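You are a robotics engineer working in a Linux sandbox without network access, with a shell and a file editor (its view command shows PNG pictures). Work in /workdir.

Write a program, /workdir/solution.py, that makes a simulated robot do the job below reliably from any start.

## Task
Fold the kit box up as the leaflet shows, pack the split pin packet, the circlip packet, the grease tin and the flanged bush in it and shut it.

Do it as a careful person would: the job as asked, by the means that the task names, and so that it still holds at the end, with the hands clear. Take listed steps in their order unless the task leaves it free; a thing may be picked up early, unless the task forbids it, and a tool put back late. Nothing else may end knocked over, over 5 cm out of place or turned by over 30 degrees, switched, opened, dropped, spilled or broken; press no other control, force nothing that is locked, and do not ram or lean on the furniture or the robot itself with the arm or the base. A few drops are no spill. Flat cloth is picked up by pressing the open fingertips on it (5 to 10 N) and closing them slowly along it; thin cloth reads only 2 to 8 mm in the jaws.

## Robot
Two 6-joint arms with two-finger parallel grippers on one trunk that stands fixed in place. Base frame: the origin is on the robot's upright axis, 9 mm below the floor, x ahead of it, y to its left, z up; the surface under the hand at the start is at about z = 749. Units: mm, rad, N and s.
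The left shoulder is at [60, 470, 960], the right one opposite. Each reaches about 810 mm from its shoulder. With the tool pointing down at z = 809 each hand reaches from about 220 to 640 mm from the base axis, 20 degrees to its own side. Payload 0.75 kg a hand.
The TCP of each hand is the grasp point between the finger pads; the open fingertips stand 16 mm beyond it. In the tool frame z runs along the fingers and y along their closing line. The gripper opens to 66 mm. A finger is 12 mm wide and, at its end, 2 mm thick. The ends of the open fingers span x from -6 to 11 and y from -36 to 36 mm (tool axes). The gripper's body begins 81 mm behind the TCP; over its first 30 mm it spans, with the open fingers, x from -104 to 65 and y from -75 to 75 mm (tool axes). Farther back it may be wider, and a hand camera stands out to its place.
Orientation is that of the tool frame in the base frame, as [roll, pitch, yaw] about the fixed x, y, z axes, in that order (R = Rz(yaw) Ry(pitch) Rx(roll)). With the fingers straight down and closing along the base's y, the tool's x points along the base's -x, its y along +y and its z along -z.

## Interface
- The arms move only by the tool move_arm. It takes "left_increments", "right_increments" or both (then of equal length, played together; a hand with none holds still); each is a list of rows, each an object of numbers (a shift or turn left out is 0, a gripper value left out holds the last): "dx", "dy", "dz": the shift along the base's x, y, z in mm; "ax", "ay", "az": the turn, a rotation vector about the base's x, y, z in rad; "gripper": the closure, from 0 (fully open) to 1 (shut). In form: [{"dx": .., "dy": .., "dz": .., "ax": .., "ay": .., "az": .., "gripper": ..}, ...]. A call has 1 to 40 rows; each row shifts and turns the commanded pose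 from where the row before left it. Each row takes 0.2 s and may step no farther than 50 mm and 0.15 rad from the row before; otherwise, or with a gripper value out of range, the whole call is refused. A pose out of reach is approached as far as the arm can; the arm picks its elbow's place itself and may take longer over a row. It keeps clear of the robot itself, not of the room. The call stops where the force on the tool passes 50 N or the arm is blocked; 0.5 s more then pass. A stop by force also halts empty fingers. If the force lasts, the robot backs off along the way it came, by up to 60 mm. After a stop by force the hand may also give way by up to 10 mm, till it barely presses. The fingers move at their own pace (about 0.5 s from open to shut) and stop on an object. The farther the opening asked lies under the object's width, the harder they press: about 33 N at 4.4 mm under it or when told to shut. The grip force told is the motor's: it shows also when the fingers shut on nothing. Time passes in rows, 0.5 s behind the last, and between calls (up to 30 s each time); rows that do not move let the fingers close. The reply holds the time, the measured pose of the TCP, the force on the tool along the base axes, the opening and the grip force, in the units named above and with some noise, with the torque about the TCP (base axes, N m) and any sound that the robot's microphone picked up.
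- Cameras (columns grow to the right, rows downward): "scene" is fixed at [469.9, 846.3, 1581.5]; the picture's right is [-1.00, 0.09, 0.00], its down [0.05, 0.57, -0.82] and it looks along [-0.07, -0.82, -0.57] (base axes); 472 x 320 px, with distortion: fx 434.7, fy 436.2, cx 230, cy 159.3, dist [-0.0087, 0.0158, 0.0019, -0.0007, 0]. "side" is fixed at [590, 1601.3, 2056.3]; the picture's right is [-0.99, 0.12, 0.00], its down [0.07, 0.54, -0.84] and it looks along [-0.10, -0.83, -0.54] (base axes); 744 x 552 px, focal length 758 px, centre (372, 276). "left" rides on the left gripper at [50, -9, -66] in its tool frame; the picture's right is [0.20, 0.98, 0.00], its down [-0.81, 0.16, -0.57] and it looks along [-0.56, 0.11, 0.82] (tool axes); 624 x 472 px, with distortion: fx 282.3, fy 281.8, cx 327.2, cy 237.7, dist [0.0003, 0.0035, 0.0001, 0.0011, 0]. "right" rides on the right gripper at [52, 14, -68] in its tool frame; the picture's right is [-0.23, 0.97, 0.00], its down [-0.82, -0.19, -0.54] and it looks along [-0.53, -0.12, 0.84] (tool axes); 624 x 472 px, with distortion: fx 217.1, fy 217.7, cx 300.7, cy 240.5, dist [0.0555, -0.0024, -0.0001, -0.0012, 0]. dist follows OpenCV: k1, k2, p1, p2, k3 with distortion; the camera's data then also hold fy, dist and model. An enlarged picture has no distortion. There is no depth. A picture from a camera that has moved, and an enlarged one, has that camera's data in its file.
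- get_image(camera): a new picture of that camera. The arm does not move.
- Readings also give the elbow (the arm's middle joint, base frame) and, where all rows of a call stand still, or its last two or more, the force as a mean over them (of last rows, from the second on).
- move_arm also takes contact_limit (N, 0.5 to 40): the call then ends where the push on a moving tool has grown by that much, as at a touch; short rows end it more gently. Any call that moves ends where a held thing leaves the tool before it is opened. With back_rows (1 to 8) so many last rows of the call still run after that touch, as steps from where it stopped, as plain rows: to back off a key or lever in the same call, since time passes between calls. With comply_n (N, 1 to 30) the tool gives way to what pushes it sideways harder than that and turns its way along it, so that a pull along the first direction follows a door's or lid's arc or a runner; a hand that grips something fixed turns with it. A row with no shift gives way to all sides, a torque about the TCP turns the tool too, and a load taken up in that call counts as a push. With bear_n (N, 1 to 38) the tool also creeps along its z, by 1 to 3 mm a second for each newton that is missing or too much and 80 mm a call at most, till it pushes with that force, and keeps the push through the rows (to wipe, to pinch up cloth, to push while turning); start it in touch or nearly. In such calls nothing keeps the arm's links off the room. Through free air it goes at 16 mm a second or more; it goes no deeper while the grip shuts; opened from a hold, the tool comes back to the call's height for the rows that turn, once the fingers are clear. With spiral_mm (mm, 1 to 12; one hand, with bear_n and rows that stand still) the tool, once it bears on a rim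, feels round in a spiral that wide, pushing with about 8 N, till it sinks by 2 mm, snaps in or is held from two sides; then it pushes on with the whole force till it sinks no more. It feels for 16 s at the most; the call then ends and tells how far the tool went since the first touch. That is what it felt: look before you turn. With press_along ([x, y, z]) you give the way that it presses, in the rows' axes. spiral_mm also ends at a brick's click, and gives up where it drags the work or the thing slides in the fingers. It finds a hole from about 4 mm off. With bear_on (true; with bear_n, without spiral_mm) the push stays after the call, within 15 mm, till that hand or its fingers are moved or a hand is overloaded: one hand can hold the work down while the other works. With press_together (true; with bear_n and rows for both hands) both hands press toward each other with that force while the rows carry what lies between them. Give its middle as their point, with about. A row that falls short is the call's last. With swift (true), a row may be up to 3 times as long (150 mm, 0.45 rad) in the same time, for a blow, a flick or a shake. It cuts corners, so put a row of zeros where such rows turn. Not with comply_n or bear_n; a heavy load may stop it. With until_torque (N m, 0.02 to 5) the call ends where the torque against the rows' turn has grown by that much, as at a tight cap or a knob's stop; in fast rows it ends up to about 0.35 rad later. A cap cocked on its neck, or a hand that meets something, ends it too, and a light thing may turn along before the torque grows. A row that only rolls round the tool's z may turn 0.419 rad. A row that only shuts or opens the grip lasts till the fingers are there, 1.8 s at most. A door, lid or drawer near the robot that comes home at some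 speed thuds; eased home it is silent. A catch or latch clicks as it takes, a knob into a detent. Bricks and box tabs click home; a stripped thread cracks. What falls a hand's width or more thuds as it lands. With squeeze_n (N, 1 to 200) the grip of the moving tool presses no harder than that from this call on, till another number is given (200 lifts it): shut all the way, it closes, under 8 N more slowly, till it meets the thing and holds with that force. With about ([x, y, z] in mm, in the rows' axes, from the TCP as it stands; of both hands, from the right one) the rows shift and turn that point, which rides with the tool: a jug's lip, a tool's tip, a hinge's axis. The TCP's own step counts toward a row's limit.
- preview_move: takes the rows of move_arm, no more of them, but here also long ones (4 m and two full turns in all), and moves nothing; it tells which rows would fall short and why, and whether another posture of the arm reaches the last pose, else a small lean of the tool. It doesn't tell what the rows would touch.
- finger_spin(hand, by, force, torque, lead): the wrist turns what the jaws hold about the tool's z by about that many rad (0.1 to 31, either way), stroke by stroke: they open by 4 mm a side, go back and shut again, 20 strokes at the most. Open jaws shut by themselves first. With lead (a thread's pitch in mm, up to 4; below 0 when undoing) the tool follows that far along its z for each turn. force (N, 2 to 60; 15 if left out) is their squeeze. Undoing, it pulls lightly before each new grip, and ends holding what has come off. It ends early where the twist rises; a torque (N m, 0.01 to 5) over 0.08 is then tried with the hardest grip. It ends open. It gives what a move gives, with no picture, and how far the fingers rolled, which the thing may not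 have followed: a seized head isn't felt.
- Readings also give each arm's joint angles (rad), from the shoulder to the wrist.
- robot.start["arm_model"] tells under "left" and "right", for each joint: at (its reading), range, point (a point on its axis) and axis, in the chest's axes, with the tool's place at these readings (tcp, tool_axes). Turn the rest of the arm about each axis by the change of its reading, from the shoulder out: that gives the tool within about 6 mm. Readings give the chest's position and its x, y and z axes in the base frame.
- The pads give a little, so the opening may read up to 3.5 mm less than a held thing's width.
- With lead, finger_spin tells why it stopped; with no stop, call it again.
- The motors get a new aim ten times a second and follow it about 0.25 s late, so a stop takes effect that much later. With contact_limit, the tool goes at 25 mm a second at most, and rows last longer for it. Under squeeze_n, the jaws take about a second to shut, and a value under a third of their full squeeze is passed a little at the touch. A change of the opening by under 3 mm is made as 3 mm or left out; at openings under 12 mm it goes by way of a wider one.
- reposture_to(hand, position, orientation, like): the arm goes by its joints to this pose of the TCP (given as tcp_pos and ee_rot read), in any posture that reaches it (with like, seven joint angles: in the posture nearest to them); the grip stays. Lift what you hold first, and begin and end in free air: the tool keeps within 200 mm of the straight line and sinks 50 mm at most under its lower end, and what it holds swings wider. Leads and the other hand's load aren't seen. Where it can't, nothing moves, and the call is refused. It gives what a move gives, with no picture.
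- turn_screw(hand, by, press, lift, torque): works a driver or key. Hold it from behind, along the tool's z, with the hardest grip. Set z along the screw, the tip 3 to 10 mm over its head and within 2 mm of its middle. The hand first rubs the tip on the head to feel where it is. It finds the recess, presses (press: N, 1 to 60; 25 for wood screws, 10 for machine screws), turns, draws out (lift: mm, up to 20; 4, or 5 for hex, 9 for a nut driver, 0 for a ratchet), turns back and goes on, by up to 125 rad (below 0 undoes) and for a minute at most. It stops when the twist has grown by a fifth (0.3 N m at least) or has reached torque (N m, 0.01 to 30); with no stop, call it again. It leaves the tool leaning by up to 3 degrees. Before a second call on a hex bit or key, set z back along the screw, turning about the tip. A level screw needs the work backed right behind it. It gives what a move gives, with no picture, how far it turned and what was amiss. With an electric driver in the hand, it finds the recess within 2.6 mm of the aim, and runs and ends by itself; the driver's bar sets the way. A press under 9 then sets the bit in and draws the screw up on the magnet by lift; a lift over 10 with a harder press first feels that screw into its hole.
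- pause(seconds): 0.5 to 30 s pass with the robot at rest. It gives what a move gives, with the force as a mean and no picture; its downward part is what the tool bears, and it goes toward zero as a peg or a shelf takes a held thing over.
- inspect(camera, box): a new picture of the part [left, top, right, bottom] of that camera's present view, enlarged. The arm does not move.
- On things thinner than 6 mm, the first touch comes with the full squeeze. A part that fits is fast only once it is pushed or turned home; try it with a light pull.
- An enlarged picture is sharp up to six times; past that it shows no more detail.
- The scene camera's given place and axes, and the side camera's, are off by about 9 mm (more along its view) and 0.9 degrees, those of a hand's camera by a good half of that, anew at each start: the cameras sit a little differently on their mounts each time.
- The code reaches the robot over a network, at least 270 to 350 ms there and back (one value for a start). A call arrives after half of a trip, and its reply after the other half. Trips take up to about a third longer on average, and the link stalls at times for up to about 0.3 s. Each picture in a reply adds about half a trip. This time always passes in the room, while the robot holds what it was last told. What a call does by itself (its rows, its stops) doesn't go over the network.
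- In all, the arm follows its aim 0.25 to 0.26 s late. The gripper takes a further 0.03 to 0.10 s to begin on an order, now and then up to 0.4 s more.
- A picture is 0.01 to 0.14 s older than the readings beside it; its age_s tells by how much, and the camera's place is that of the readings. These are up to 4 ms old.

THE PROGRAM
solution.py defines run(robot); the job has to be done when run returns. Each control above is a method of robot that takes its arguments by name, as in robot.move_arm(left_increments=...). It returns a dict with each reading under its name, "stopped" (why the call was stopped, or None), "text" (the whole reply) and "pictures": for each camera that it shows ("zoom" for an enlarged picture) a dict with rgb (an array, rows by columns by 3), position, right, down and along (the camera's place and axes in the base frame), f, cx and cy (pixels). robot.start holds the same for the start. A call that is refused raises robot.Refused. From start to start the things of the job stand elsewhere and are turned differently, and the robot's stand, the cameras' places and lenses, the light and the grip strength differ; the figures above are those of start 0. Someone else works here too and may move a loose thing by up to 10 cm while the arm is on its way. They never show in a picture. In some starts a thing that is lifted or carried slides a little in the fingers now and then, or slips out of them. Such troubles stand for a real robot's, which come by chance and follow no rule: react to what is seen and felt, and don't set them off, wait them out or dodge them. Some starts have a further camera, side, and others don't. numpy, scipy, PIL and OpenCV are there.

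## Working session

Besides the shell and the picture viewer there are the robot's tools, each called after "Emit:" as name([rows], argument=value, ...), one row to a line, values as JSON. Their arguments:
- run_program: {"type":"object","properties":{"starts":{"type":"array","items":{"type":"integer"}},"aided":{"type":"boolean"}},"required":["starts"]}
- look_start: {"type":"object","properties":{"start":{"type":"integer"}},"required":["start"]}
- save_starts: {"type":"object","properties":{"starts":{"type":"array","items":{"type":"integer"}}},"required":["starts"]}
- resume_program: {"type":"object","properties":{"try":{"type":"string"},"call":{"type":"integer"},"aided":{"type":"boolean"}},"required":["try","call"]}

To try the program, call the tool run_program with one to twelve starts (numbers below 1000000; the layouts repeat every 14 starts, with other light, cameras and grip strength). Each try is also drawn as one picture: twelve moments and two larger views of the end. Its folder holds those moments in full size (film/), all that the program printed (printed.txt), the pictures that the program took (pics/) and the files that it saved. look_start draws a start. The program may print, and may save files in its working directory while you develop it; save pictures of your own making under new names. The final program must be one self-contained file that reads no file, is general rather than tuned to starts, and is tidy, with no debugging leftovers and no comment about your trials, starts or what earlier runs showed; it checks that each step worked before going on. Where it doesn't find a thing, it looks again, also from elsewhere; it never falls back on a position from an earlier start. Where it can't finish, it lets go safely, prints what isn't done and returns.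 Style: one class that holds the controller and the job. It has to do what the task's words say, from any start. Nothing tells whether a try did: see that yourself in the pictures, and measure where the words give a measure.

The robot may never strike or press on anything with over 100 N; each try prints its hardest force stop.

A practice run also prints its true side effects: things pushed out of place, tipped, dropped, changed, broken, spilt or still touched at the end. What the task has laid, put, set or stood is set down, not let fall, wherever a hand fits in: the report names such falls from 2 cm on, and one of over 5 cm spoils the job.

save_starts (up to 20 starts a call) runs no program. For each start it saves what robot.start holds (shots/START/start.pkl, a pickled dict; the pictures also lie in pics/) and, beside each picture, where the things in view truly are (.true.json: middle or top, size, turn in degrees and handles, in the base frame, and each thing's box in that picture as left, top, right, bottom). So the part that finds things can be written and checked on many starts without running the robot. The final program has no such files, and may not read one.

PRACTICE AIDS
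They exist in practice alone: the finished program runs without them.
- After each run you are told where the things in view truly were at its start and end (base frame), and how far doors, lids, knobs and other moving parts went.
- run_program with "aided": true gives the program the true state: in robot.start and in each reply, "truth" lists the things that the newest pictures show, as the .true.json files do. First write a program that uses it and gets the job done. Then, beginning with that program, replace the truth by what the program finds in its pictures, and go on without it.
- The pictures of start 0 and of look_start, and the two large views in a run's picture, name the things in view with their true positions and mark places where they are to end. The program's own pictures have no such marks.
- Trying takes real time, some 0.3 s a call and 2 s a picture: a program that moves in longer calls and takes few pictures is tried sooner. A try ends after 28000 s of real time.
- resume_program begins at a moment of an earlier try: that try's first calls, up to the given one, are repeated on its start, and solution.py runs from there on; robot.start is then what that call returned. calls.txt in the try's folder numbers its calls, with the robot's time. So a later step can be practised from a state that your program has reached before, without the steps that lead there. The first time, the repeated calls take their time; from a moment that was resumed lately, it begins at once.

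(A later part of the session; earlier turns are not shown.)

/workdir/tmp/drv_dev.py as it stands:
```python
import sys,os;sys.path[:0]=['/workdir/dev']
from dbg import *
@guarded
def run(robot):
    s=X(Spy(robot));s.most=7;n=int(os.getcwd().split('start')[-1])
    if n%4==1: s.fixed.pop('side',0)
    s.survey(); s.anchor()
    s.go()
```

```bash
cd /workdir; cat dev/see.py
```

```text
from core import *

# The other things on the bench, and the shapes that the card springs into.
TRAY = np.array([93.0, 112.0, 13.0])                   # half its sides along the rim, and the rim's height
TRAY_FLOOR, PART_HEIGHT, FLANGE = 3.5, 17.5, 5.5
LEAFLET = np.array([210.0, 155.0, 265.0])              # half its width, and its top edge from its foot
SHAPES = {('front', 'top', 'inner'): ((0, 0, 0), (0, 30, 8), (25, 45, 10), (52, 50, 15), (52, 60, 50),
                                      (25, 36, 72), (52, 40, 72), (52, 45, 105), (90, 86, 94)),
          ('back', 'lid', 'flap'): ((0, 0, 0), (0, 0, 45), (20, 10, 48), (40, 6, 48), (40, 25, 55), (5, 25, 55),
                                    (48, 43, 55), (69, 47, 55), (86, 60, 55), (86, 79, 92), (89, 91, 86))}
GRID = lattice([(-240, 240), (-240, 240), (0, 0)], 1).reshape(481, 481, 3)
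CORNERS = (np.repeat(range(len(PANELS)), 12),
           np.concatenate([np.c_[np.resize(panel[3], (12, 2)), [CARD / 2] * 12] for panel in PANELS.values()]))


def border(half, step):
    """Points round a rectangle, and the way out at each."""
    rows = [(side * half[k] * way + along * np.cross(way, EZ), side * way)
            for k, way in enumerate((EX, EY)) for side in (1, -1)
            for along in np.linspace(6 - half[1 - k], half[1 - k] - 6, int(2 * half[1 - k] / step))]
    return np.array(rows).transpose(1, 0, 2)


def disc(radius):
    return cv2.getStructuringElement(cv2.MORPH_ELLIPSE, (2 * radius + 1,) * 2)


def outlines(mask):
    return cv2.findContours(mask, cv2.RETR_EXTERNAL, cv2.CHAIN_APPROX_NONE)[0]


class See(Core):
    fast = ()                               # the creases that no longer move
    creased = ()                            # the panels that have been folded up once
    peak = {}                               # the angle at which each of them was left

    # ------------------------------------------------------------------ the other things

    def find_leaflet(self, shots):
        """The middle of the leaflet's foot, by its bright border and its dark drawings."""
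        marks = [(x, 4, 0, -1) for x in range(-200, 201, 20)]
        marks += [(210 * side, up, side, 0) for side in (1, -1) for up in (17, 50, 85, 145, 230)] * 2
        marks += [(x, up, 0, way) for x in range(60, 141, 20) for up, way in ((17, 1), (85, -1))]
        marks += [(middle + side * half, up, -side, 0) for side in (1, -1) for middle, half, up in (
            (100, 48, 50), (-100, 56, 50), (-52, 34, 145), (50, 30, 145), (150, 45, 145), (-150, 42, 230))]
        x, up, *ways = np.array(marks, float).T
        level = self.box[2, 3] * EZ
        share, place = self.search(shots, 'light', .04, np.c_[x, up / 2, up * .866] + level, np.c_[(*ways, 0 * x)],
                                   ((0, 1200), (-1000, 600)), rad(np.arange(-210, -20, 2.5)), 8)
        self.share = share  # dev
        return place @ pose(place=level) if share > .3 else None

    def find_tray(self, shots, about, reach, taken=()):
        """The tray's pose by its rim, within reach of a place."""
        points, ways = border(TRAY, 10)
        points, ways, level = np.r_[points + 4 * ways, points - 4 * ways], np.r_[-ways, ways], self.box[2, 3] * EZ
        points += level + 11 * EZ
        for reach, yaws, step in ((reach, np.arange(-45, 45, 3), 4), (170, np.arange(-3, 4), 2.5)):
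            share, about = self.search(shots, 'light', .015, points, ways, np.add.outer(about[:2, 3], (-reach, reach)),
                                       heading(about) + rad(yaws), step, taken=taken)
        self.share = share  # dev
        return about @ pose(place=level) if share > .2 else None

    def stand_out(self, shot, ground, zones, height):
        """Where, at a height over the ground, the picture differs from each zone's plain colour, and what it sees."""
        spots = self.pixels(shot, put(inv(shot['pose']) @ ground, GRID + height * EZ)).astype('f4')
        sight = cv2.remap(shot['free'], spots, None, cv2.INTER_NEAREST) > .99
        view = np.log(cv2.GaussianBlur(cv2.remap(shot['rgb'], spots, None, cv2.INTER_LINEAR), (0, 0), .8) + 15.)
        zones = [zone for zone in zones if (sight & zone).sum() > 3000]
        odd = sight & np.any(zones, 0)
        for zone in zones:
            view -= np.median(view[sight & zone], 0)
            for _ in range(3):
                plain = sight & zone & (np.ptp(view, axis=2) < .15) & (np.abs(view.mean(2)) < .25)
                view -= (GRID + EZ) @ np.linalg.lstsq((GRID + EZ)[plain], view[plain], rcond=None)[0]
            odd &= ~zone | (np.hypot(np.ptp(view, axis=2), np.maximum(view.mean(2), 0)) > .25)
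        odd = cv2.morphologyEx(cv2.morphologyEx(odd.astype('u1'), cv2.MORPH_CLOSE, disc(2)), cv2.MORPH_OPEN, disc(1))
        for ring in outlines(odd):
            cv2.fillPoly(odd, [cv2.convexHull(ring) if np.ptp(ring, axis=0).max() < 60 else ring], 1)
        return odd, sight

    def find_parts(self, shot, ground, zones):
        """The footprints of the parts on a ground made of plain zones: first the flat ones, then those on edge."""
        layers, sights = zip(*[self.stand_out(shot, ground, zones, height)
                               for height in (1, PART_HEIGHT, 2 * PART_HEIGHT)])
        flat, sight, parts = layers[0] * layers[1], cv2.erode((sights[0] & sights[1]).astype('u1'), disc(2)), []
        on_edge = layers[1] * layers[2] * (1 - cv2.dilate(cv2.erode(flat, disc(13)), disc(22)))
        self.solid = flat.copy()  # dev
        for solid, core, longest in ((flat, 13, 78), (flat, 16, 78), (flat, 18, 82), (flat, 13, 82), (on_edge, 6, 90)):
            gap, owner = cv2.distanceTransformWithLabels(1 - cv2.erode(solid, disc(core)), cv2.DIST_L2, 5)
            for label in range(1, owner.max() + 1):
                blob = cv2.morphologyEx(solid * (owner == label) * (gap < 1.35 * core), cv2.MORPH_OPEN, disc(4))
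                if not blob.any():
                    continue
                ring = max(outlines(blob), key=len)[:, 0, ::-1]
                middle, sides, angle = cv2.minAreaRect(GRID[tuple(ring.T)][:, :2].astype('f4'))
                if min(sides) < 58 and 30 < max(sides) < longest:
                    solid[blob > 0] = 0
                    frame = ground @ pose(rz(rad(angle + 90 * (sides[0] > sides[1]))), (*middle, 0))
                    top = self.seen_on(shot, 'hue', put(frame, border((13, 13), 2)[0] + PART_HEIGHT * EZ))[0]
                    rounded = cv2.contourArea(cv2.convexHull(ring)) < .86 * sides[0] * sides[1]
                    parts.append(dict(frame=frame, sides=np.sort(sides), whole=sight[tuple(ring.T)].all(),
                                      hue=np.median(top), round=core > 6 and rounded))
        return parts

    def relief(self, shots, grid):
        """The height at which the pictures agree best over each place of a grid in the box; zero where they do not."""
        levels, scores = np.arange(0, 80, 3), []
        for level in levels:
            places = put(self.box, grid + level * EZ)
            views, sights = map(np.array, zip(*[self.seen_on(shot, 'light', places) for shot in shots]))
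            views = sights * np.array([view - cv2.blur(view, (7, 7)) for view in views])
            own = (views ** 2).sum(0)
            scores.append(cv2.blur(views.sum(0) ** 2 - own, (13, 13))
                          / (cv2.blur((sights.sum(0) - 1) * own, (13, 13)) + 2e-3))
        return levels[np.argmax(scores, 0)] * (np.max(scores, 0) > .4)

    def find_heaped(self, shots, part):
        """A part that has fallen on others or against a wall; the band on its label shows how it is turned."""
        grid = lattice([(-92, 92), (-55, 59), (0, 0)], 1).reshape(185, -1, 3)
        height = self.relief(shots, grid)
        high = height > CARD + PART_HEIGHT + 7
        solid = cv2.morphologyEx(high.astype('u1'), cv2.MORPH_CLOSE, disc(7))
        solid = cv2.morphologyEx(solid, cv2.MORPH_OPEN, disc(8), borderValue=0)
        self.solid = solid, height, 0 * height  # dev
        if not solid.any():
            return []
        blob = cv2.fillConvexPoly(0 * solid, cv2.convexHull(max(outlines(solid), key=cv2.contourArea)), 1) > 0
        slope = np.linalg.lstsq((grid + EZ)[blob & high], height[blob & high], rcond=None)[0]
        top = grid + ((grid + EZ) @ slope)[..., None] * EZ
        middle = top[blob].mean(0)
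        hue = max((self.seen_on(shot, 'hue', put(self.box, top)) for shot in shots),
                  key=lambda view: view[1][blob].sum())[0]
        self.solid = blob, height, hue  # dev
        across = np.angle((np.tensordot([1, 1j], np.gradient(hue), 1)[norm(top - middle, axis=2) < 16] ** 2).sum()) / 2
        return [dict(part, frame=self.box @ pose(rz(across), middle - (PART_HEIGHT + 4) * EZ), where='heap')]

    # ------------------------------------------------------------------ the half folded box

    def locate(self, shots, skip, reach, step):
        """Searches round the box's last place for where its rims fit best."""
        moves = lattice([(-reach, reach)] * 2 + [(-reach, reach)], step)
        boxes = np.array([self.box @ pose(rz(a / 160), (x, y, 0)) for x, y, a in moves])
        score = -norm(moves, axis=1) / reach * .1
        for shot in shots:
            owner, flat, outward, alone = self.rims(shot, self.box, self.fold, 2)
            keep, frames, views = alone & ~np.isin(owner, skip), self.frames(self.fold), inv(shot['pose']) @ boxes
            swings, shifts = views[:, :3, :3].transpose(0, 2, 1), views[:, None, :3, 3]
            inner, outer = (self.pixels(shot, self.folded(frames, owner, flat + way * outward)[keep] @ swings + shifts)
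                            for way in (-step, step))
            score += (np.clip(sample(shot['hue'], inner) - sample(shot['hue'], outer), -.06, .06)
                      * sample(shot['free'], inner) * sample(shot['free'], outer)).sum(1)
        self.box = boxes[score.argmax()]

    def shadow(self, shot, fold):
        """The card's outline in a picture of a quarter of the size."""
        mask, view = np.zeros(shot['free'][::4, ::4].shape, 'u1'), inv(shot['pose']) @ self.box
        spots = self.pixels(shot, put(view, self.folded(self.frames(fold), *CORNERS)))
        for ring in np.clip(4 * spots, -1e5, 1e5).astype('i4').reshape(len(PANELS), -1, 2):
            cv2.fillConvexPoly(mask, cv2.convexHull(ring), 1, shift=4)
        return mask > 0

    def tint(self, shot):
        """For each pixel of that size: its area in square cm, negative where it lacks the card's colour."""
        hue, free, inside = shot['hue'][::4, ::4], shot['free'][::4, ::4] > .99, self.shadow(shot, self.fold)
        if min((free & inside).sum(), (free & ~inside).sum()) < 200:
            return 0 * hue
        card, ground = np.percentile(hue[free & inside], 60), np.percentile(hue[free & ~inside], 40)
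        area = (.4 * norm(shot['pose'][:3, 3] - put(self.box, (0, 0, 25))) / shot['f']) ** 2
        return free * min(area, .2) * np.clip((4 * hue - 2 * card - 2 * ground) / max(card - ground, .06), -1, 1)

    def evidence(self, shots, fold):
        """How well the pictures bear these folds out, by the card's rims and its outline."""
        finds = [self.match(shot, self.box, fold, 2.5, 2) for shot in shots]
        return sum(2 * np.minimum(found['strength'] / 8, 1).sum() - .7 * len(found['sought'])
                   + .5 * shot['tint'][self.shadow(shot, fold)].sum() for shot, found in zip(shots, finds))

    def refine(self, shots, spread, reaches):
        """Fits the box's place and folds to the rims; returns the share of them that was found."""
        box, fold = self.box, np.array([self.fold[name] for name in CREASES])
        scale = np.r_[.05, 8, 8, [spread[name] for name in CREASES], [1.2] * 3 * len(shots)]

        def errors(x):
            y = x * scale
            self.box, self.fold = box @ pose(rz(y[0]), (*y[1:3], 0)), dict(zip(CREASES, fold + y[3:3 + len(fold)]))
            frames = self.frames(self.fold)
            parts = [self.misses(shot, found, pose(place=slip) @ inv(shot['pose']) @ self.box, frames)
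                     for shot, found, slip in zip(shots, finds, y[3 + len(fold):].reshape(-1, 3))]
            gaps = np.concatenate(parts) / reach * 3
            return np.r_[np.sign(gaps) * np.sqrt(np.log1p(gaps ** 2)) * .7, x]
        x = np.zeros(len(scale))
        for reach in reaches:
            finds = [self.match(shot, self.box, self.fold, reach) for shot in shots]
            x = least_squares(errors, x, max_nfev=8).x
            rest = errors(x)[:-len(x)]
        return (np.abs(rest) < .8).sum() / (sum(len(found['sought']) for found in finds) + 30)

    def fit(self, shots, changed):
        """The box's place and folds from pictures, where the creases named may be far from their guess."""
        moving = set(changed)
        for name in CREASES:
            if PANELS[name][0] in moving:
                moving.add(name)
        skip, start, fits = [k for k, name in enumerate(PANELS) if name in moving], (self.box, self.fold), []
        self.creased = {*self.creased, *(name for name in changed if isinstance(name, tuple) and self.fold[name] > 70)}

        def doubt(name, angle):
            rate, leap = (.12, 0) if name in changed else (.3, 4)
            return (rate * min(abs(angle - start[1][name]), 30) + leap * (angle != self.fold[name])
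                    + 8 * (name in self.creased and angle < 68))
        for reach, step in ((24, 4), (126, 7)):
            self.box, self.fold = start
            self.locate(shots, skip, reach, step)
            self.refine(shots, dict.fromkeys(CREASES, .5), (6, 3))
            for shot in shots:
                shot['tint'] = self.tint(shot)
            for name in sorted(changed, key=CREASES.index) + [name for name in CREASES if name not in self.fast]:
                guess = start[1][name]
                most = min(guess + 25.5, 97 if name in ('back', 'lid') else 180)
                angles = {self.fold[name], self.peak.get(name, 0),
                          *np.arange(min(guess, 0), most, 5 if name in changed else 8.)}
                self.fold = max(({**self.fold, name: angle} for angle in angles),
                                key=lambda fold: self.evidence(shots, fold) - doubt(name, fold[name]))
            loose = [name for name in CREASES if name in changed or abs(self.fold[name] - start[1][name]) > 3]
            share = self.refine(shots, {name: 8 if name in loose else 1 for name in CREASES}, (5, 3, 2))
            fits.append((share, self.box, self.fold))
            if share > .35:
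                break
        share, self.box, self.fold = fits[-1 if share > fits[0][0] + .05 else 0]
        self.fold = {name: start[1][name] if name in self.fast else angle * (angle > 3.5 or start[1][name] < 0)
                     for name, angle in self.fold.items()}
        self.peak = {**self.peak, **{name: self.fold[name] for name in changed if self.fold[name] > 60}}
        return share

    def refit(self, shots):
        """As fit, for a box that may have sprung into any of its usual shapes."""
        start, fits = (self.box, self.fold), []
        for moved in (False, True):
            self.box, self.fold = start
            for shot in shots:
                shot['tint'] = self.tint(shot)
            if moved:
                self.fit(shots, ())
            for names, shapes in SHAPES.items():
                if names[0] not in self.fast:
                    self.fold = max([self.fold] + [{**self.fold, **dict(zip(names, shape))} for shape in shapes],
                                    key=lambda fold: self.evidence(shots, fold))
                    share = self.fit(shots, names)
            fits.append((share, self.box, self.fold))
            if share > .5:
                break
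        share, self.box, self.fold = max(fits, key=lambda fit: fit[0])
        if share < .15:
            self.box, self.fold = start
            raise RuntimeError('the box is not to be made out')

    def glance(self):
        """Pictures of the box from the cameras that have it in view."""
        middle = put(self.box, (0, 50, 25))
        shots = [self.shoot(camera, middle, 240) for camera in self.fixed]
        for hand in HANDS:
            tip = self.tip(hand)
            ahead = unit(put(inv(tip @ inv(TIP) @ self.mount[hand]), middle))[2] > .3
            if not shots or ahead and norm((tip[:3, 3] - middle)[:2]) < 330:
                shots.append(self.shoot(hand))
        return shots

    def look(self, expect=(), place=None):
        """Brings the box's place and folds up to date, from what is expected and what the cameras show."""
        self.fold.update(expect)
        self.box = self.box if place is None else place
        start = self.box, self.fold
        if not self.dry and self.fit(self.glance(), list(expect)) < .12:
            self.box, self.fold = start
            raise RuntimeError('the box is not where it should be')
```

```bash
cd /workdir; cp tmp/drv_dev.py solution.py; rm -rf tmp/dev_128; cp -r dev tmp/dev_128
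```

```text
(no output)
```

Emit:
run_program(starts=[318,320,322,328,330,331,332,333,334,335,336,337], aided=true)

```text
start 318: the program ran to its end; ended at 1743 s after 773 calls; force stops 0; side effects: none; picture: runs/128_start318/film.png
truly, at the start (base frame, mm): kit box middle [372.0, -288.0, 734.0], turned -97.0 degrees; split pin packet middle [459.0, 75.0, 745.0], turned -105.0 degrees; kit box inside top [374.0, -288.0, 735.0], turned -97.0 degrees; circlip packet middle [419.0, -6.0, 746.0], turned 93.0 degrees; grease tin middle [335.0, 110.0, 745.0], turned 121.0 degrees; flanged bush middle [297.0, 26.0, 746.0], turned 98.0 degrees; service kit tray middle [373.0, 54.0, 739.0], turned -100.0 degrees; kit box front wall middle [277.0, -276.0, 734.0], turned to -0.0 degrees (shut 90.0, open 0.0); kit box wall top middle [249.0, -273.0, 734.0], turned to -0.0 degrees (shut 90.0, open 0.0); kit box left side middle [388.0, -163.0, 734.0], turned to 0.0 degrees (shut 90.0, open 0.0); kit box left front ear middle [291.0, -151.0, 734.0], turned to -0.0 degrees (shut 90.0, open 0.0); kit box inner wall middle [222.0, -270.0, 734.0], turned to -0.0 degrees (shut 90.0, open 0.0); kit box back wall middle [468.0, -299.0, 734.0], turned to -0.0 degrees (shut 90.0, open 0.0); kit box right side middle [357.0, -413.0, 734.0], turned to 0.0 degrees (shut 90.0, open 0.0); kit box left back ear middle [483.0, -174.0, 734.0], turned to 0.0 degrees (shut 90.0, open 0.0); kit box right front ear middle [261.0, -401.0, 734.0], turned to -0.0 degrees (shut 90.0, open 0.0)
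truly, at the end (base frame, mm): kit box middle [328.0, -199.0, 734.0], turned -134.0 degrees; split pin packet middle [298.0, -244.0, 745.0], turned -38.0 degrees; kit box inside top [329.0, -200.0, 735.0], turned -134.0 degrees; circlip packet middle [370.0, -164.0, 745.0], turned 130.0 degrees; grease tin middle [311.0, -183.0, 744.0], turned -167.0 degrees; flanged bush middle [350.0, -219.0, 745.0], turned -40.0 degrees; kit box right back ear middle [326.0, -300.0, 759.0], turned to 89.4 degrees (shut 90.0, open 0.0); kit box right lid wing middle [266.0, -269.0, 765.0], turned to 99.6 degrees (shut 90.0, open 0.0); kit box back wall middle [380.0, -249.0, 759.0], turned to 87.5 degrees (shut 90.0, open 0.0); kit box lid middle [333.0, -203.0, 783.0], turned to 92.7 degrees (shut 90.0, open 0.0); kit box right side middle [258.0, -272.0, 759.0], turned to 89.3 degrees (shut 90.0, open 0.0); kit box left back ear middle [429.0, -192.0, 759.0], turned to 89.4 degrees (shut 90.0, open 0.0); kit box wall top middle [279.0, -151.0, 783.0], turned to 90.8 degrees (shut 90.0, open 0.0); kit box right front ear middle [228.0, -204.0, 759.0], turned to 89.6 degrees (shut 90.0, open 0.0); kit box lid flap middle [285.0, -157.0, 762.0], turned to 86.9 degrees (shut 90.0, open 0.0); kit box inner wall middle [281.0, -154.0, 759.0], turned to 88.4 degrees (shut 90.0, open 0.0)
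truly, parts that move: kit box front wall turns from 90 (shut) to 0 (open) degrees: -0 at the start, -1.1 to 91.7 on the way, 89.4 at the end; kit box wall top turns from 90 (shut) to 0 (open) degrees: -0 at the start, -0.1 to 98.3 on the way, 90.8 at the end; kit box left side turns from 90 (shut) to 0 (open) degrees: 0 at the start, 0 to 137.2 on the way, 89.3 at the end; kit box left front ear turns from 90 (shut) to 0 (open) degrees: -0 at the start, -6.6 to 136.8 on the way, 89.6 at the end; kit box inner wall turns from 90 (shut) to 0 (open) degrees: -0 at the start, -0.2 to 109.5 on the way, 88.4 at the end; kit box back wall turns from 90 (shut) to 0 (open) degrees: -0 at the start, -0.8 to 90.5 on the way, 87.5 at the end; kit box right side turns from 90 (shut) to 0 (open) degrees: 0 at the start, 0 to 145 on the way, 89.3 at the end; kit box left back ear turns from 90 (shut) to 0 (open) degrees: 0 at the start, -6.6 to 137.9 on the way, 89.4 at the end
DONE {'Rbe': 89, 'Rw': 100, 'back': 88, 'lid': 93, 'Rs': 89, 'Lbe': 89, 'top': 91, 'Rfe': 90, 'flap': 87, 'inner': 88}

start 320: the program ran to its end; ended at 1546 s after 724 calls; force stops 0; side effects: none; picture: runs/128_start320/film.png
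truly, at the start (base frame, mm): kit box middle [314.0, -124.0, 733.0], turned -106.0 degrees; split pin packet middle [493.0, 189.0, 745.0], turned -153.0 degrees; kit box inside top [316.0, -125.0, 734.0], turned -106.0 degrees; circlip packet middle [491.0, 112.0, 744.0], turned 10.0 degrees; grease tin middle [369.0, 119.0, 743.0], turned 94.0 degrees; flanged bush middle [357.0, 216.0, 744.0], turned -6.0 degrees; service kit tray middle [431.0, 165.0, 738.0], turned -92.0 degrees; kit box front wall middle [222.0, -97.0, 733.0], turned to -0.0 degrees (shut 90.0, open 0.0); kit box wall top middle [195.0, -89.0, 733.0], turned to -0.0 degrees (shut 90.0, open 0.0); kit box left side middle [350.0, -3.0, 733.0], turned to 0.0 degrees (shut 90.0, open 0.0); kit box left front ear middle [256.0, 24.0, 733.0], turned to -0.0 degrees (shut 90.0, open 0.0); kit box inner wall middle [169.0, -81.0, 733.0], turned to -0.0 degrees (shut 90.0, open 0.0); kit box back wall middle [407.0, -151.0, 733.0], turned to -0.0 degrees (shut 90.0, open 0.0); kit box left back ear middle [442.0, -30.0, 733.0], turned to 0.0 degrees (shut 90.0, open 0.0); kit box right side middle [279.0, -245.0, 733.0], turned to 0.0 degrees (shut 90.0, open 0.0); kit box right front ear middle [185.0, -218.0, 733.0], turned to -0.0 degrees (shut 90.0, open 0.0)
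truly, at the end (base frame, mm): kit box middle [340.0, -99.0, 733.0], turned -145.0 degrees; split pin packet middle [298.0, -131.0, 744.0], turned 119.0 degrees; kit box inside top [341.0, -101.0, 734.0], turned -145.0 degrees; circlip packet middle [387.0, -69.0, 743.0], turned -50.0 degrees; grease tin middle [324.0, -77.0, 742.0], turned 175.0 degrees; flanged bush middle [357.0, -123.0, 743.0], turned -131.0 degrees; kit box right back ear middle [318.0, -198.0, 757.0], turned to 89.4 degrees (shut 90.0, open 0.0); service kit tray middle [432.0, 165.0, 738.0], turned -92.0 degrees; kit box back wall middle [381.0, -159.0, 757.0], turned to 87.4 degrees (shut 90.0, open 0.0); kit box right lid wing middle [265.0, -157.0, 764.0], turned to 99.4 degrees (shut 90.0, open 0.0); kit box right side middle [256.0, -158.0, 757.0], turned to 89.2 degrees (shut 90.0, open 0.0); kit box lid middle [344.0, -105.0, 782.0], turned to 92.3 degrees (shut 90.0, open 0.0); kit box left back ear middle [440.0, -113.0, 757.0], turned to 89.4 degrees (shut 90.0, open 0.0); kit box left front ear middle [360.0, -2.0, 758.0], turned to 89.6 degrees (shut 90.0, open 0.0); kit box right front ear middle [241.0, -85.0, 758.0], turned to 89.6 degrees (shut 90.0, open 0.0); kit box wall top middle [300.0, -43.0, 782.0], turned to 88.8 degrees (shut 90.0, open 0.0)
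truly, parts that move: kit box front wall turns from 90 (shut) to 0 (open) degrees: -0 at the start, -2.3 to 90.5 on the way, 89.4 at the end; kit box wall top turns from 90 (shut) to 0 (open) degrees: -0 at the start, -0.1 to 96.9 on the way, 88.8 at the end; kit box left side turns from 90 (shut) to 0 (open) degrees: 0 at the start, 0 to 145.6 on the way, 89.2 at the end; kit box left front ear turns from 90 (shut) to 0 (open) degrees: -0 at the start, -21.1 to 131.8 on the way, 89.6 at the end; kit box inner wall turns from 90 (shut) to 0 (open) degrees: -0 at the start, -0 to 119.7 on the way, 90.4 at the end; kit box back wall turns from 90 (shut) to 0 (open) degrees: -0 at the start, -0.9 to 90.5 on the way, 87.4 at the end; kit box left back ear turns from 90 (shut) to 0 (open) degrees: 0 at the start, -21.3 to 137.2 on the way, 89.4 at the end; kit box right side turns from 90 (shut) to 0 (open) degrees: 0 at the start, 0 to 146.2 on the way, 89.2 at the end
DONE {'Rbe': 89, 'back': 87, 'Rw': 99, 'Rs': 89, 'lid': 92, 'Lbe': 89, 'Lfe': 90, 'Rfe': 90, 'top': 89}

start 322: the program ran to its end; ended at 1642 s after 743 calls; force stops 0; side effects: none; picture: runs/128_start322/film.png
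truly, at the start (base frame, mm): kit box middle [269.0, -138.0, 750.0], turned -136.0 degrees; split pin packet middle [563.0, -13.0, 761.0], turned -57.0 degrees; kit box inside top [270.0, -139.0, 752.0], turned -136.0 degrees; circlip packet middle [510.0, -68.0, 761.0], turned -140.0 degrees; grease tin middle [493.0, 52.0, 761.0], turned -48.0 degrees; flanged bush middle [419.0, 29.0, 762.0], turned 90.0 degrees; kit box back wall middle [336.0, -207.0, 750.0], turned to -0.0 degrees (shut 90.0, open 0.0); kit box lid middle [399.0, -273.0, 750.0], turned to 0.0 degrees (shut 90.0, open 0.0); kit box left back ear middle [426.0, -120.0, 750.0], turned to 0.0 degrees (shut 90.0, open 0.0); kit box left lid wing middle [484.0, -195.0, 750.0], turned to 0.0 degrees (shut 90.0, open 0.0); kit box left side middle [360.0, -51.0, 750.0], turned to 0.0 degrees (shut 90.0, open 0.0); kit box right back ear middle [244.0, -294.0, 750.0], turned to 0.0 degrees (shut 90.0, open 0.0); kit box lid flap middle [458.0, -336.0, 750.0], turned to 0.0 degrees (shut 90.0, open 0.0); kit box right lid wing middle [317.0, -355.0, 750.0], turned to 0.0 degrees (shut 90.0, open 0.0); kit box right side middle [178.0, -225.0, 750.0], turned to 0.0 degrees (shut 90.0, open 0.0); kit box front wall middle [202.0, -68.0, 750.0], turned to -0.0 degrees (shut 90.0, open 0.0)
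truly, at the end (base frame, mm): kit box middle [336.0, -135.0, 750.0], turned -140.0 degrees; split pin packet middle [389.0, -117.0, 760.0], turned -44.0 degrees; kit box inside top [337.0, -136.0, 752.0], turned -140.0 degrees; circlip packet middle [296.0, -175.0, 760.0], turned -44.0 degrees; grease tin middle [324.0, -119.0, 760.0], turned 36.0 degrees; flanged bush middle [359.0, -164.0, 761.0], turned 9.0 degrees; kit box right back ear middle [323.0, -235.0, 775.0], turned to 89.4 degrees (shut 90.0, open 0.0); kit box right lid wing middle [266.0, -199.0, 781.0], turned to 97.9 degrees (shut 90.0, open 0.0); kit box back wall middle [383.0, -190.0, 775.0], turned to 87.4 degrees (shut 90.0, open 0.0); kit box right side middle [258.0, -200.0, 775.0], turned to 89.2 degrees (shut 90.0, open 0.0); kit box lid middle [340.0, -140.0, 799.0], turned to 92.3 degrees (shut 90.0, open 0.0); kit box leaflet middle [434.0, -648.0, 881.0], turned -149.0 degrees; kit box left back ear middle [437.0, -139.0, 775.0], turned to 89.4 degrees (shut 90.0, open 0.0); kit box wall top middle [292.0, -82.0, 799.0], turned to 85.1 degrees (shut 90.0, open 0.0); kit box lid flap middle [297.0, -89.0, 780.0], turned to 87.3 degrees (shut 90.0, open 0.0); kit box inner wall middle [294.0, -85.0, 776.0], turned to 94.0 degrees (shut 90.0, open 0.0)
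truly, parts that move: kit box back wall turns from 90 (shut) to 0 (open) degrees: -0 at the start, -0.5 to 90.5 on the way, 87.4 at the end; kit box lid turns from 90 (shut) to 0 (open) degrees: 0 at the start, -0.2 to 92.3 on the way, 92.3 at the end; kit box left back ear turns from 90 (shut) to 0 (open) degrees: 0 at the start, -26.8 to 137.7 on the way, 89.4 at the end; kit box left lid wing turns from 90 (shut) to 0 (open) degrees: 0 at the start, 0 to 172 on the way, 99.4 at the end; kit box left side turns from 90 (shut) to 0 (open) degrees: 0 at the start, 0 to 147.4 on the way, 89.2 at the end; kit box right back ear turns from 90 (shut) to 0 (open) degrees: 0 at the start, -26.9 to 137.2 on the way, 89.4 at the end; kit box lid flap turns from 90 (shut) to 0 (open) degrees: 0 at the start, 0 to 106.8 on the way, 87.3 at the end; kit box right lid wing turns from 90 (shut) to 0 (open) degrees: 0 at the start, 0 to 172 on the way, 97.9 at the end
DONE {'Rbe': 89, 'Rw': 98, 'back': 87, 'Rs': 89, 'lid': 92, 'Lbe': 89, 'top': 85, 'flap': 87, 'inner': 94}

start 328: the program ran to its end; ended at 611 s after 303 calls; force stops 0; side effects: none; picture: runs/128_start328/film.png
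truly, at the start (base frame, mm): kit box middle [302.0, -199.0, 747.0], turned -142.0 degrees; split pin packet middle [549.0, 12.0, 758.0], turned 42.0 degrees; kit box inside top [303.0, -200.0, 748.0], turned -142.0 degrees; circlip packet middle [476.0, -65.0, 758.0], turned 83.0 degrees; grease tin middle [420.0, 16.0, 758.0], turned 122.0 degrees; flanged bush middle [469.0, 54.0, 758.0], turned 75.0 degrees; kit box front wall middle [243.0, -122.0, 747.0], turned to -0.0 degrees (shut 90.0, open 0.0); kit box left front ear middle [342.0, -44.0, 747.0], turned to -0.0 degrees (shut 90.0, open 0.0); service kit tray middle [469.0, 11.0, 752.0], turned -135.0 degrees; kit box left side middle [402.0, -121.0, 747.0], turned to 0.0 degrees (shut 90.0, open 0.0); kit box wall top middle [226.0, -100.0, 747.0], turned to -0.0 degrees (shut 90.0, open 0.0); kit box inner wall middle [210.0, -79.0, 747.0], turned to -0.0 degrees (shut 90.0, open 0.0); kit box back wall middle [361.0, -275.0, 747.0], turned to -0.0 degrees (shut 90.0, open 0.0); kit box left back ear middle [461.0, -197.0, 747.0], turned to 0.0 degrees (shut 90.0, open 0.0); kit box right side middle [203.0, -276.0, 747.0], turned to 0.0 degrees (shut 90.0, open 0.0); kit box right back ear middle [261.0, -351.0, 747.0], turned to 0.0 degrees (shut 90.0, open 0.0)
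truly, at the end (base frame, mm): kit box middle [392.0, -218.0, 747.0], turned -121.0 degrees; split pin packet middle [549.0, 12.0, 758.0], turned 42.0 degrees; kit box inside top [393.0, -219.0, 749.0], turned -121.0 degrees; circlip packet middle [476.0, -65.0, 758.0], turned 83.0 degrees; grease tin middle [420.0, 16.0, 758.0], turned 122.0 degrees; flanged bush middle [469.0, 54.0, 758.0], turned 75.0 degrees; kit box right side middle [327.0, -324.0, 754.0], turned to 17.3 degrees (shut 90.0, open 0.0); kit box right back ear middle [408.0, -374.0, 754.0], turned to 0.2 degrees (shut 90.0, open 0.0); kit box right front ear middle [243.0, -274.0, 754.0], turned to 0.3 degrees (shut 90.0, open 0.0); kit box back wall middle [474.0, -268.0, 747.0], turned to -0.0 degrees (shut 90.0, open 0.0); kit box front wall middle [309.0, -168.0, 747.0], turned to 0.1 degrees (shut 90.0, open 0.0); kit box wall top middle [285.0, -153.0, 747.0], turned to -0.0 degrees (shut 90.0, open 0.0); kit box right lid wing middle [494.0, -415.0, 747.0], turned to 0.2 degrees (shut 90.0, open 0.0); kit box inner wall middle [262.0, -139.0, 747.0], turned to -0.0 degrees (shut 90.0, open 0.0); kit box lid middle [552.0, -315.0, 747.0], turned to -0.0 degrees (shut 90.0, open 0.0); kit box left side middle [447.0, -126.0, 771.0], turned to 76.9 degrees (shut 90.0, open 0.0)
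truly, parts that move: kit box front wall turns from 90 (shut) to 0 (open) degrees: -0 at the start, -0 to 0.2 on the way, 0.1 at the end; kit box left front ear turns from 90 (shut) to 0 (open) degrees: -0 at the start, -10.6 to -0 on the way, -0.5 at the end; kit box left side turns from 90 (shut) to 0 (open) degrees: 0 at the start, 0 to 139.2 on the way, 76.9 at the end; kit box wall top turns from 90 (shut) to 0 (open) degrees: -0 at the start, -0 to -0 on the way, -0 at the end; kit box inner wall turns from 90 (shut) to 0 (open) degrees: -0 at the start, -0 to -0 on the way, -0 at the end; kit box back wall turns from 90 (shut) to 0 (open) degrees: -0 at the start, -0.7 to 0.1 on the way, -0 at the end; kit box left back ear turns from 90 (shut) to 0 (open) degrees: 0 at the start, -10.6 to 0.1 on the way, -0.5 at the end; kit box right side turns from 90 (shut) to 0 (open) degrees: 0 at the start, 0 to 41.8 on the way, 17.3 at the end
ERROR SystemError('enough') [('run', 8), ('go', 129), ('work', 1459), ('begin', 127)]

start 330: the program ran to its end; ended at 1567 s after 732 calls; force stops 0; side effects: none; picture: runs/128_start330/film.png
truly, at the start (base frame, mm): kit box middle [341.0, -181.0, 751.0], turned -128.0 degrees; split pin packet middle [534.0, 71.0, 762.0], turned -177.0 degrees; kit box inside top [343.0, -182.0, 752.0], turned -128.0 degrees; circlip packet middle [486.0, -6.0, 761.0], turned -80.0 degrees; grease tin middle [404.0, 54.0, 762.0], turned 139.0 degrees; flanged bush middle [476.0, 135.0, 761.0], turned -98.0 degrees; kit box front wall middle [266.0, -121.0, 751.0], turned to -0.0 degrees (shut 90.0, open 0.0); kit box wall top middle [244.0, -104.0, 751.0], turned to -0.0 degrees (shut 90.0, open 0.0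); kit box inner wall middle [223.0, -87.0, 751.0], turned to -0.0 degrees (shut 90.0, open 0.0); kit box left side middle [420.0, -82.0, 751.0], turned to 0.0 degrees (shut 90.0, open 0.0); kit box left front ear middle [343.0, -22.0, 751.0], turned to -0.0 degrees (shut 90.0, open 0.0); kit box back wall middle [417.0, -241.0, 751.0], turned to -0.0 degrees (shut 90.0, open 0.0); kit box right side middle [263.0, -280.0, 751.0], turned to 0.0 degrees (shut 90.0, open 0.0); service kit tray middle [479.0, 78.0, 756.0], turned -125.0 degrees; kit box right front ear middle [187.0, -219.0, 751.0], turned to -0.0 degrees (shut 90.0, open 0.0); kit box left back ear middle [495.0, -142.0, 751.0], turned to 0.0 degrees (shut 90.0, open 0.0)
truly, at the end (base frame, mm): kit box middle [337.0, -120.0, 751.0], turned -146.0 degrees; split pin packet middle [294.0, -150.0, 761.0], turned 117.0 degrees; kit box inside top [338.0, -122.0, 752.0], turned -146.0 degrees; circlip packet middle [378.0, -90.0, 761.0], turned -62.0 degrees; grease tin middle [349.0, -147.0, 761.0], turned 88.0 degrees; flanged bush middle [328.0, -105.0, 760.0], turned -29.0 degrees; kit box right back ear middle [314.0, -219.0, 775.0], turned to 89.4 degrees (shut 90.0, open 0.0); kit box back wall middle [378.0, -181.0, 775.0], turned to 87.5 degrees (shut 90.0, open 0.0); kit box right lid wing middle [261.0, -176.0, 781.0], turned to 98.8 degrees (shut 90.0, open 0.0); kit box right side middle [253.0, -177.0, 775.0], turned to 89.3 degrees (shut 90.0, open 0.0); kit box lid middle [341.0, -126.0, 799.0], turned to 92.9 degrees (shut 90.0, open 0.0); kit box left back ear middle [437.0, -136.0, 775.0], turned to 89.4 degrees (shut 90.0, open 0.0); kit box leaflet middle [618.0, -549.0, 882.0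], turned -135.0 degrees; kit box wall top middle [299.0, -63.0, 800.0], turned to 87.1 degrees (shut 90.0, open 0.0); service kit tray middle [479.0, 78.0, 756.0], turned -125.0 degrees; kit box left lid wing middle [418.0, -72.0, 781.0], turned to 100.1 degrees (shut 90.0, open 0.0)
truly, parts that move: kit box front wall turns from 90 (shut) to 0 (open) degrees: -0 at the start, -1.2 to 90.6 on the way, 89.4 at the end; kit box wall top turns from 90 (shut) to 0 (open) degrees: -0 at the start, -0.2 to 97 on the way, 87.1 at the end; kit box inner wall turns from 90 (shut) to 0 (open) degrees: -0 at the start, -0 to 109.7 on the way, 92 at the end; kit box left side turns from 90 (shut) to 0 (open) degrees: 0 at the start, 0 to 144 on the way, 89.3 at the end; kit box left front ear turns from 90 (shut) to 0 (open) degrees: -0 at the start, -17.4 to 137.9 on the way, 89.6 at the end; kit box back wall turns from 90 (shut) to 0 (open) degrees: -0 at the start, -0.5 to 90.5 on the way, 87.5 at the end; kit box right side turns from 90 (shut) to 0 (open) degrees: 0 at the start, 0 to 147.9 on the way, 89.3 at the end; kit box right front ear turns from 90 (shut) to 0 (open) degrees: -0 at the start, -27.7 to 136.7 on the way, 89.6 at the end
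DONE {'Rbe': 89, 'back': 88, 'Rw': 99, 'Rs': 89, 'lid': 93, 'Lbe': 89, 'Rfe': 90, 'top': 87}

start 331: the program ran to its end; ended at 2429 s after 1203 calls; force stops 0; side effects: none; picture: runs/128_start331/film.png
truly, at the start (base frame, mm): kit box middle [357.0, -153.0, 744.0], turned -129.0 degrees; split pin packet middle [605.0, 50.0, 756.0], turned 35.0 degrees; kit box inside top [358.0, -154.0, 746.0], turned -129.0 degrees; circlip packet middle [527.0, -5.0, 756.0], turned -157.0 degrees; grease tin middle [524.0, 129.0, 755.0], turned -94.0 degrees; flanged bush middle [470.0, 72.0, 756.0], turned -56.0 degrees; kit box left front ear middle [360.0, 7.0, 744.0], turned to -0.0 degrees (shut 90.0, open 0.0); kit box inner wall middle [239.0, -57.0, 744.0], turned to -0.0 degrees (shut 90.0, open 0.0); kit box left side middle [436.0, -55.0, 744.0], turned to 0.0 degrees (shut 90.0, open 0.0); kit box wall top middle [260.0, -74.0, 744.0], turned to -0.0 degrees (shut 90.0, open 0.0); service kit tray middle [531.0, 73.0, 749.0], turned -140.0 degrees; kit box front wall middle [282.0, -92.0, 744.0], turned to -0.0 degrees (shut 90.0, open 0.0); kit box right side middle [277.0, -251.0, 744.0], turned to 0.0 degrees (shut 90.0, open 0.0); kit box back wall middle [432.0, -213.0, 744.0], turned to -0.0 degrees (shut 90.0, open 0.0); kit box right front ear middle [202.0, -189.0, 744.0], turned to -0.0 degrees (shut 90.0, open 0.0); kit box left back ear middle [510.0, -115.0, 744.0], turned to 0.0 degrees (shut 90.0, open 0.0)
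truly, at the end (base frame, mm): kit box middle [327.0, -123.0, 744.0], turned -166.0 degrees; split pin packet middle [288.0, -137.0, 774.0], turned 94.0 degrees; kit box inside top [327.0, -125.0, 746.0], turned -166.0 degrees; circlip packet middle [305.0, -111.0, 755.0], turned 93.0 degrees; grease tin middle [281.0, -178.0, 755.0], turned -130.0 degrees; flanged bush middle [263.0, -121.0, 755.0], turned -1.0 degrees; kit box back wall middle [345.0, -194.0, 769.0], turned to 87.4 degrees (shut 90.0, open 0.0); kit box right back ear middle [272.0, -208.0, 769.0], turned to 89.4 degrees (shut 90.0, open 0.0); kit box leaflet middle [513.0, -613.0, 875.0], turned -145.0 degrees; kit box left back ear middle [415.0, -172.0, 768.0], turned to 89.5 degrees (shut 90.0, open 0.0); kit box lid middle [329.0, -130.0, 795.0], turned to 90.7 degrees (shut 90.0, open 0.0); kit box right lid wing middle [245.0, -148.0, 782.0], turned to 130.4 degrees (shut 90.0, open 0.0); kit box right side middle [228.0, -148.0, 769.0], turned to 89.8 degrees (shut 90.0, open 0.0); kit box left lid wing middle [419.0, -104.0, 777.0], turned to 100.6 degrees (shut 90.0, open 0.0); kit box left side middle [425.0, -99.0, 769.0], turned to 91.5 degrees (shut 90.0, open 0.0); kit box wall top middle [310.0, -57.0, 793.0], turned to 87.5 degrees (shut 90.0, open 0.0)
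truly, parts that move: kit box left front ear turns from 90 (shut) to 0 (open) degrees: -0 at the start, -18.3 to 134.8 on the way, 89.6 at the end; kit box inner wall turns from 90 (shut) to 0 (open) degrees: -0 at the start, -0 to 116.2 on the way, 91.7 at the end; kit box left side turns from 90 (shut) to 0 (open) degrees: 0 at the start, 0 to 144.5 on the way, 91.5 at the end; kit box wall top turns from 90 (shut) to 0 (open) degrees: -0 at the start, -0.1 to 97.9 on the way, 87.5 at the end; kit box front wall turns from 90 (shut) to 0 (open) degrees: -0 at the start, -0.5 to 91.3 on the way, 89.4 at the end; kit box right side turns from 90 (shut) to 0 (open) degrees: 0 at the start, 0 to 144.5 on the way, 89.8 at the end; kit box back wall turns from 90 (shut) to 0 (open) degrees: -0 at the start, -0.4 to 90.5 on the way, 87.4 at the end; kit box right front ear turns from 90 (shut) to 0 (open) degrees: -0 at the start, -17.5 to 137.6 on the way, 89.6 at the end
pack part 4 of 4: the part did not go into the box
pack part 4 of 4: the part did not go into the box
pack part 4 of 4: the right hand has no hold
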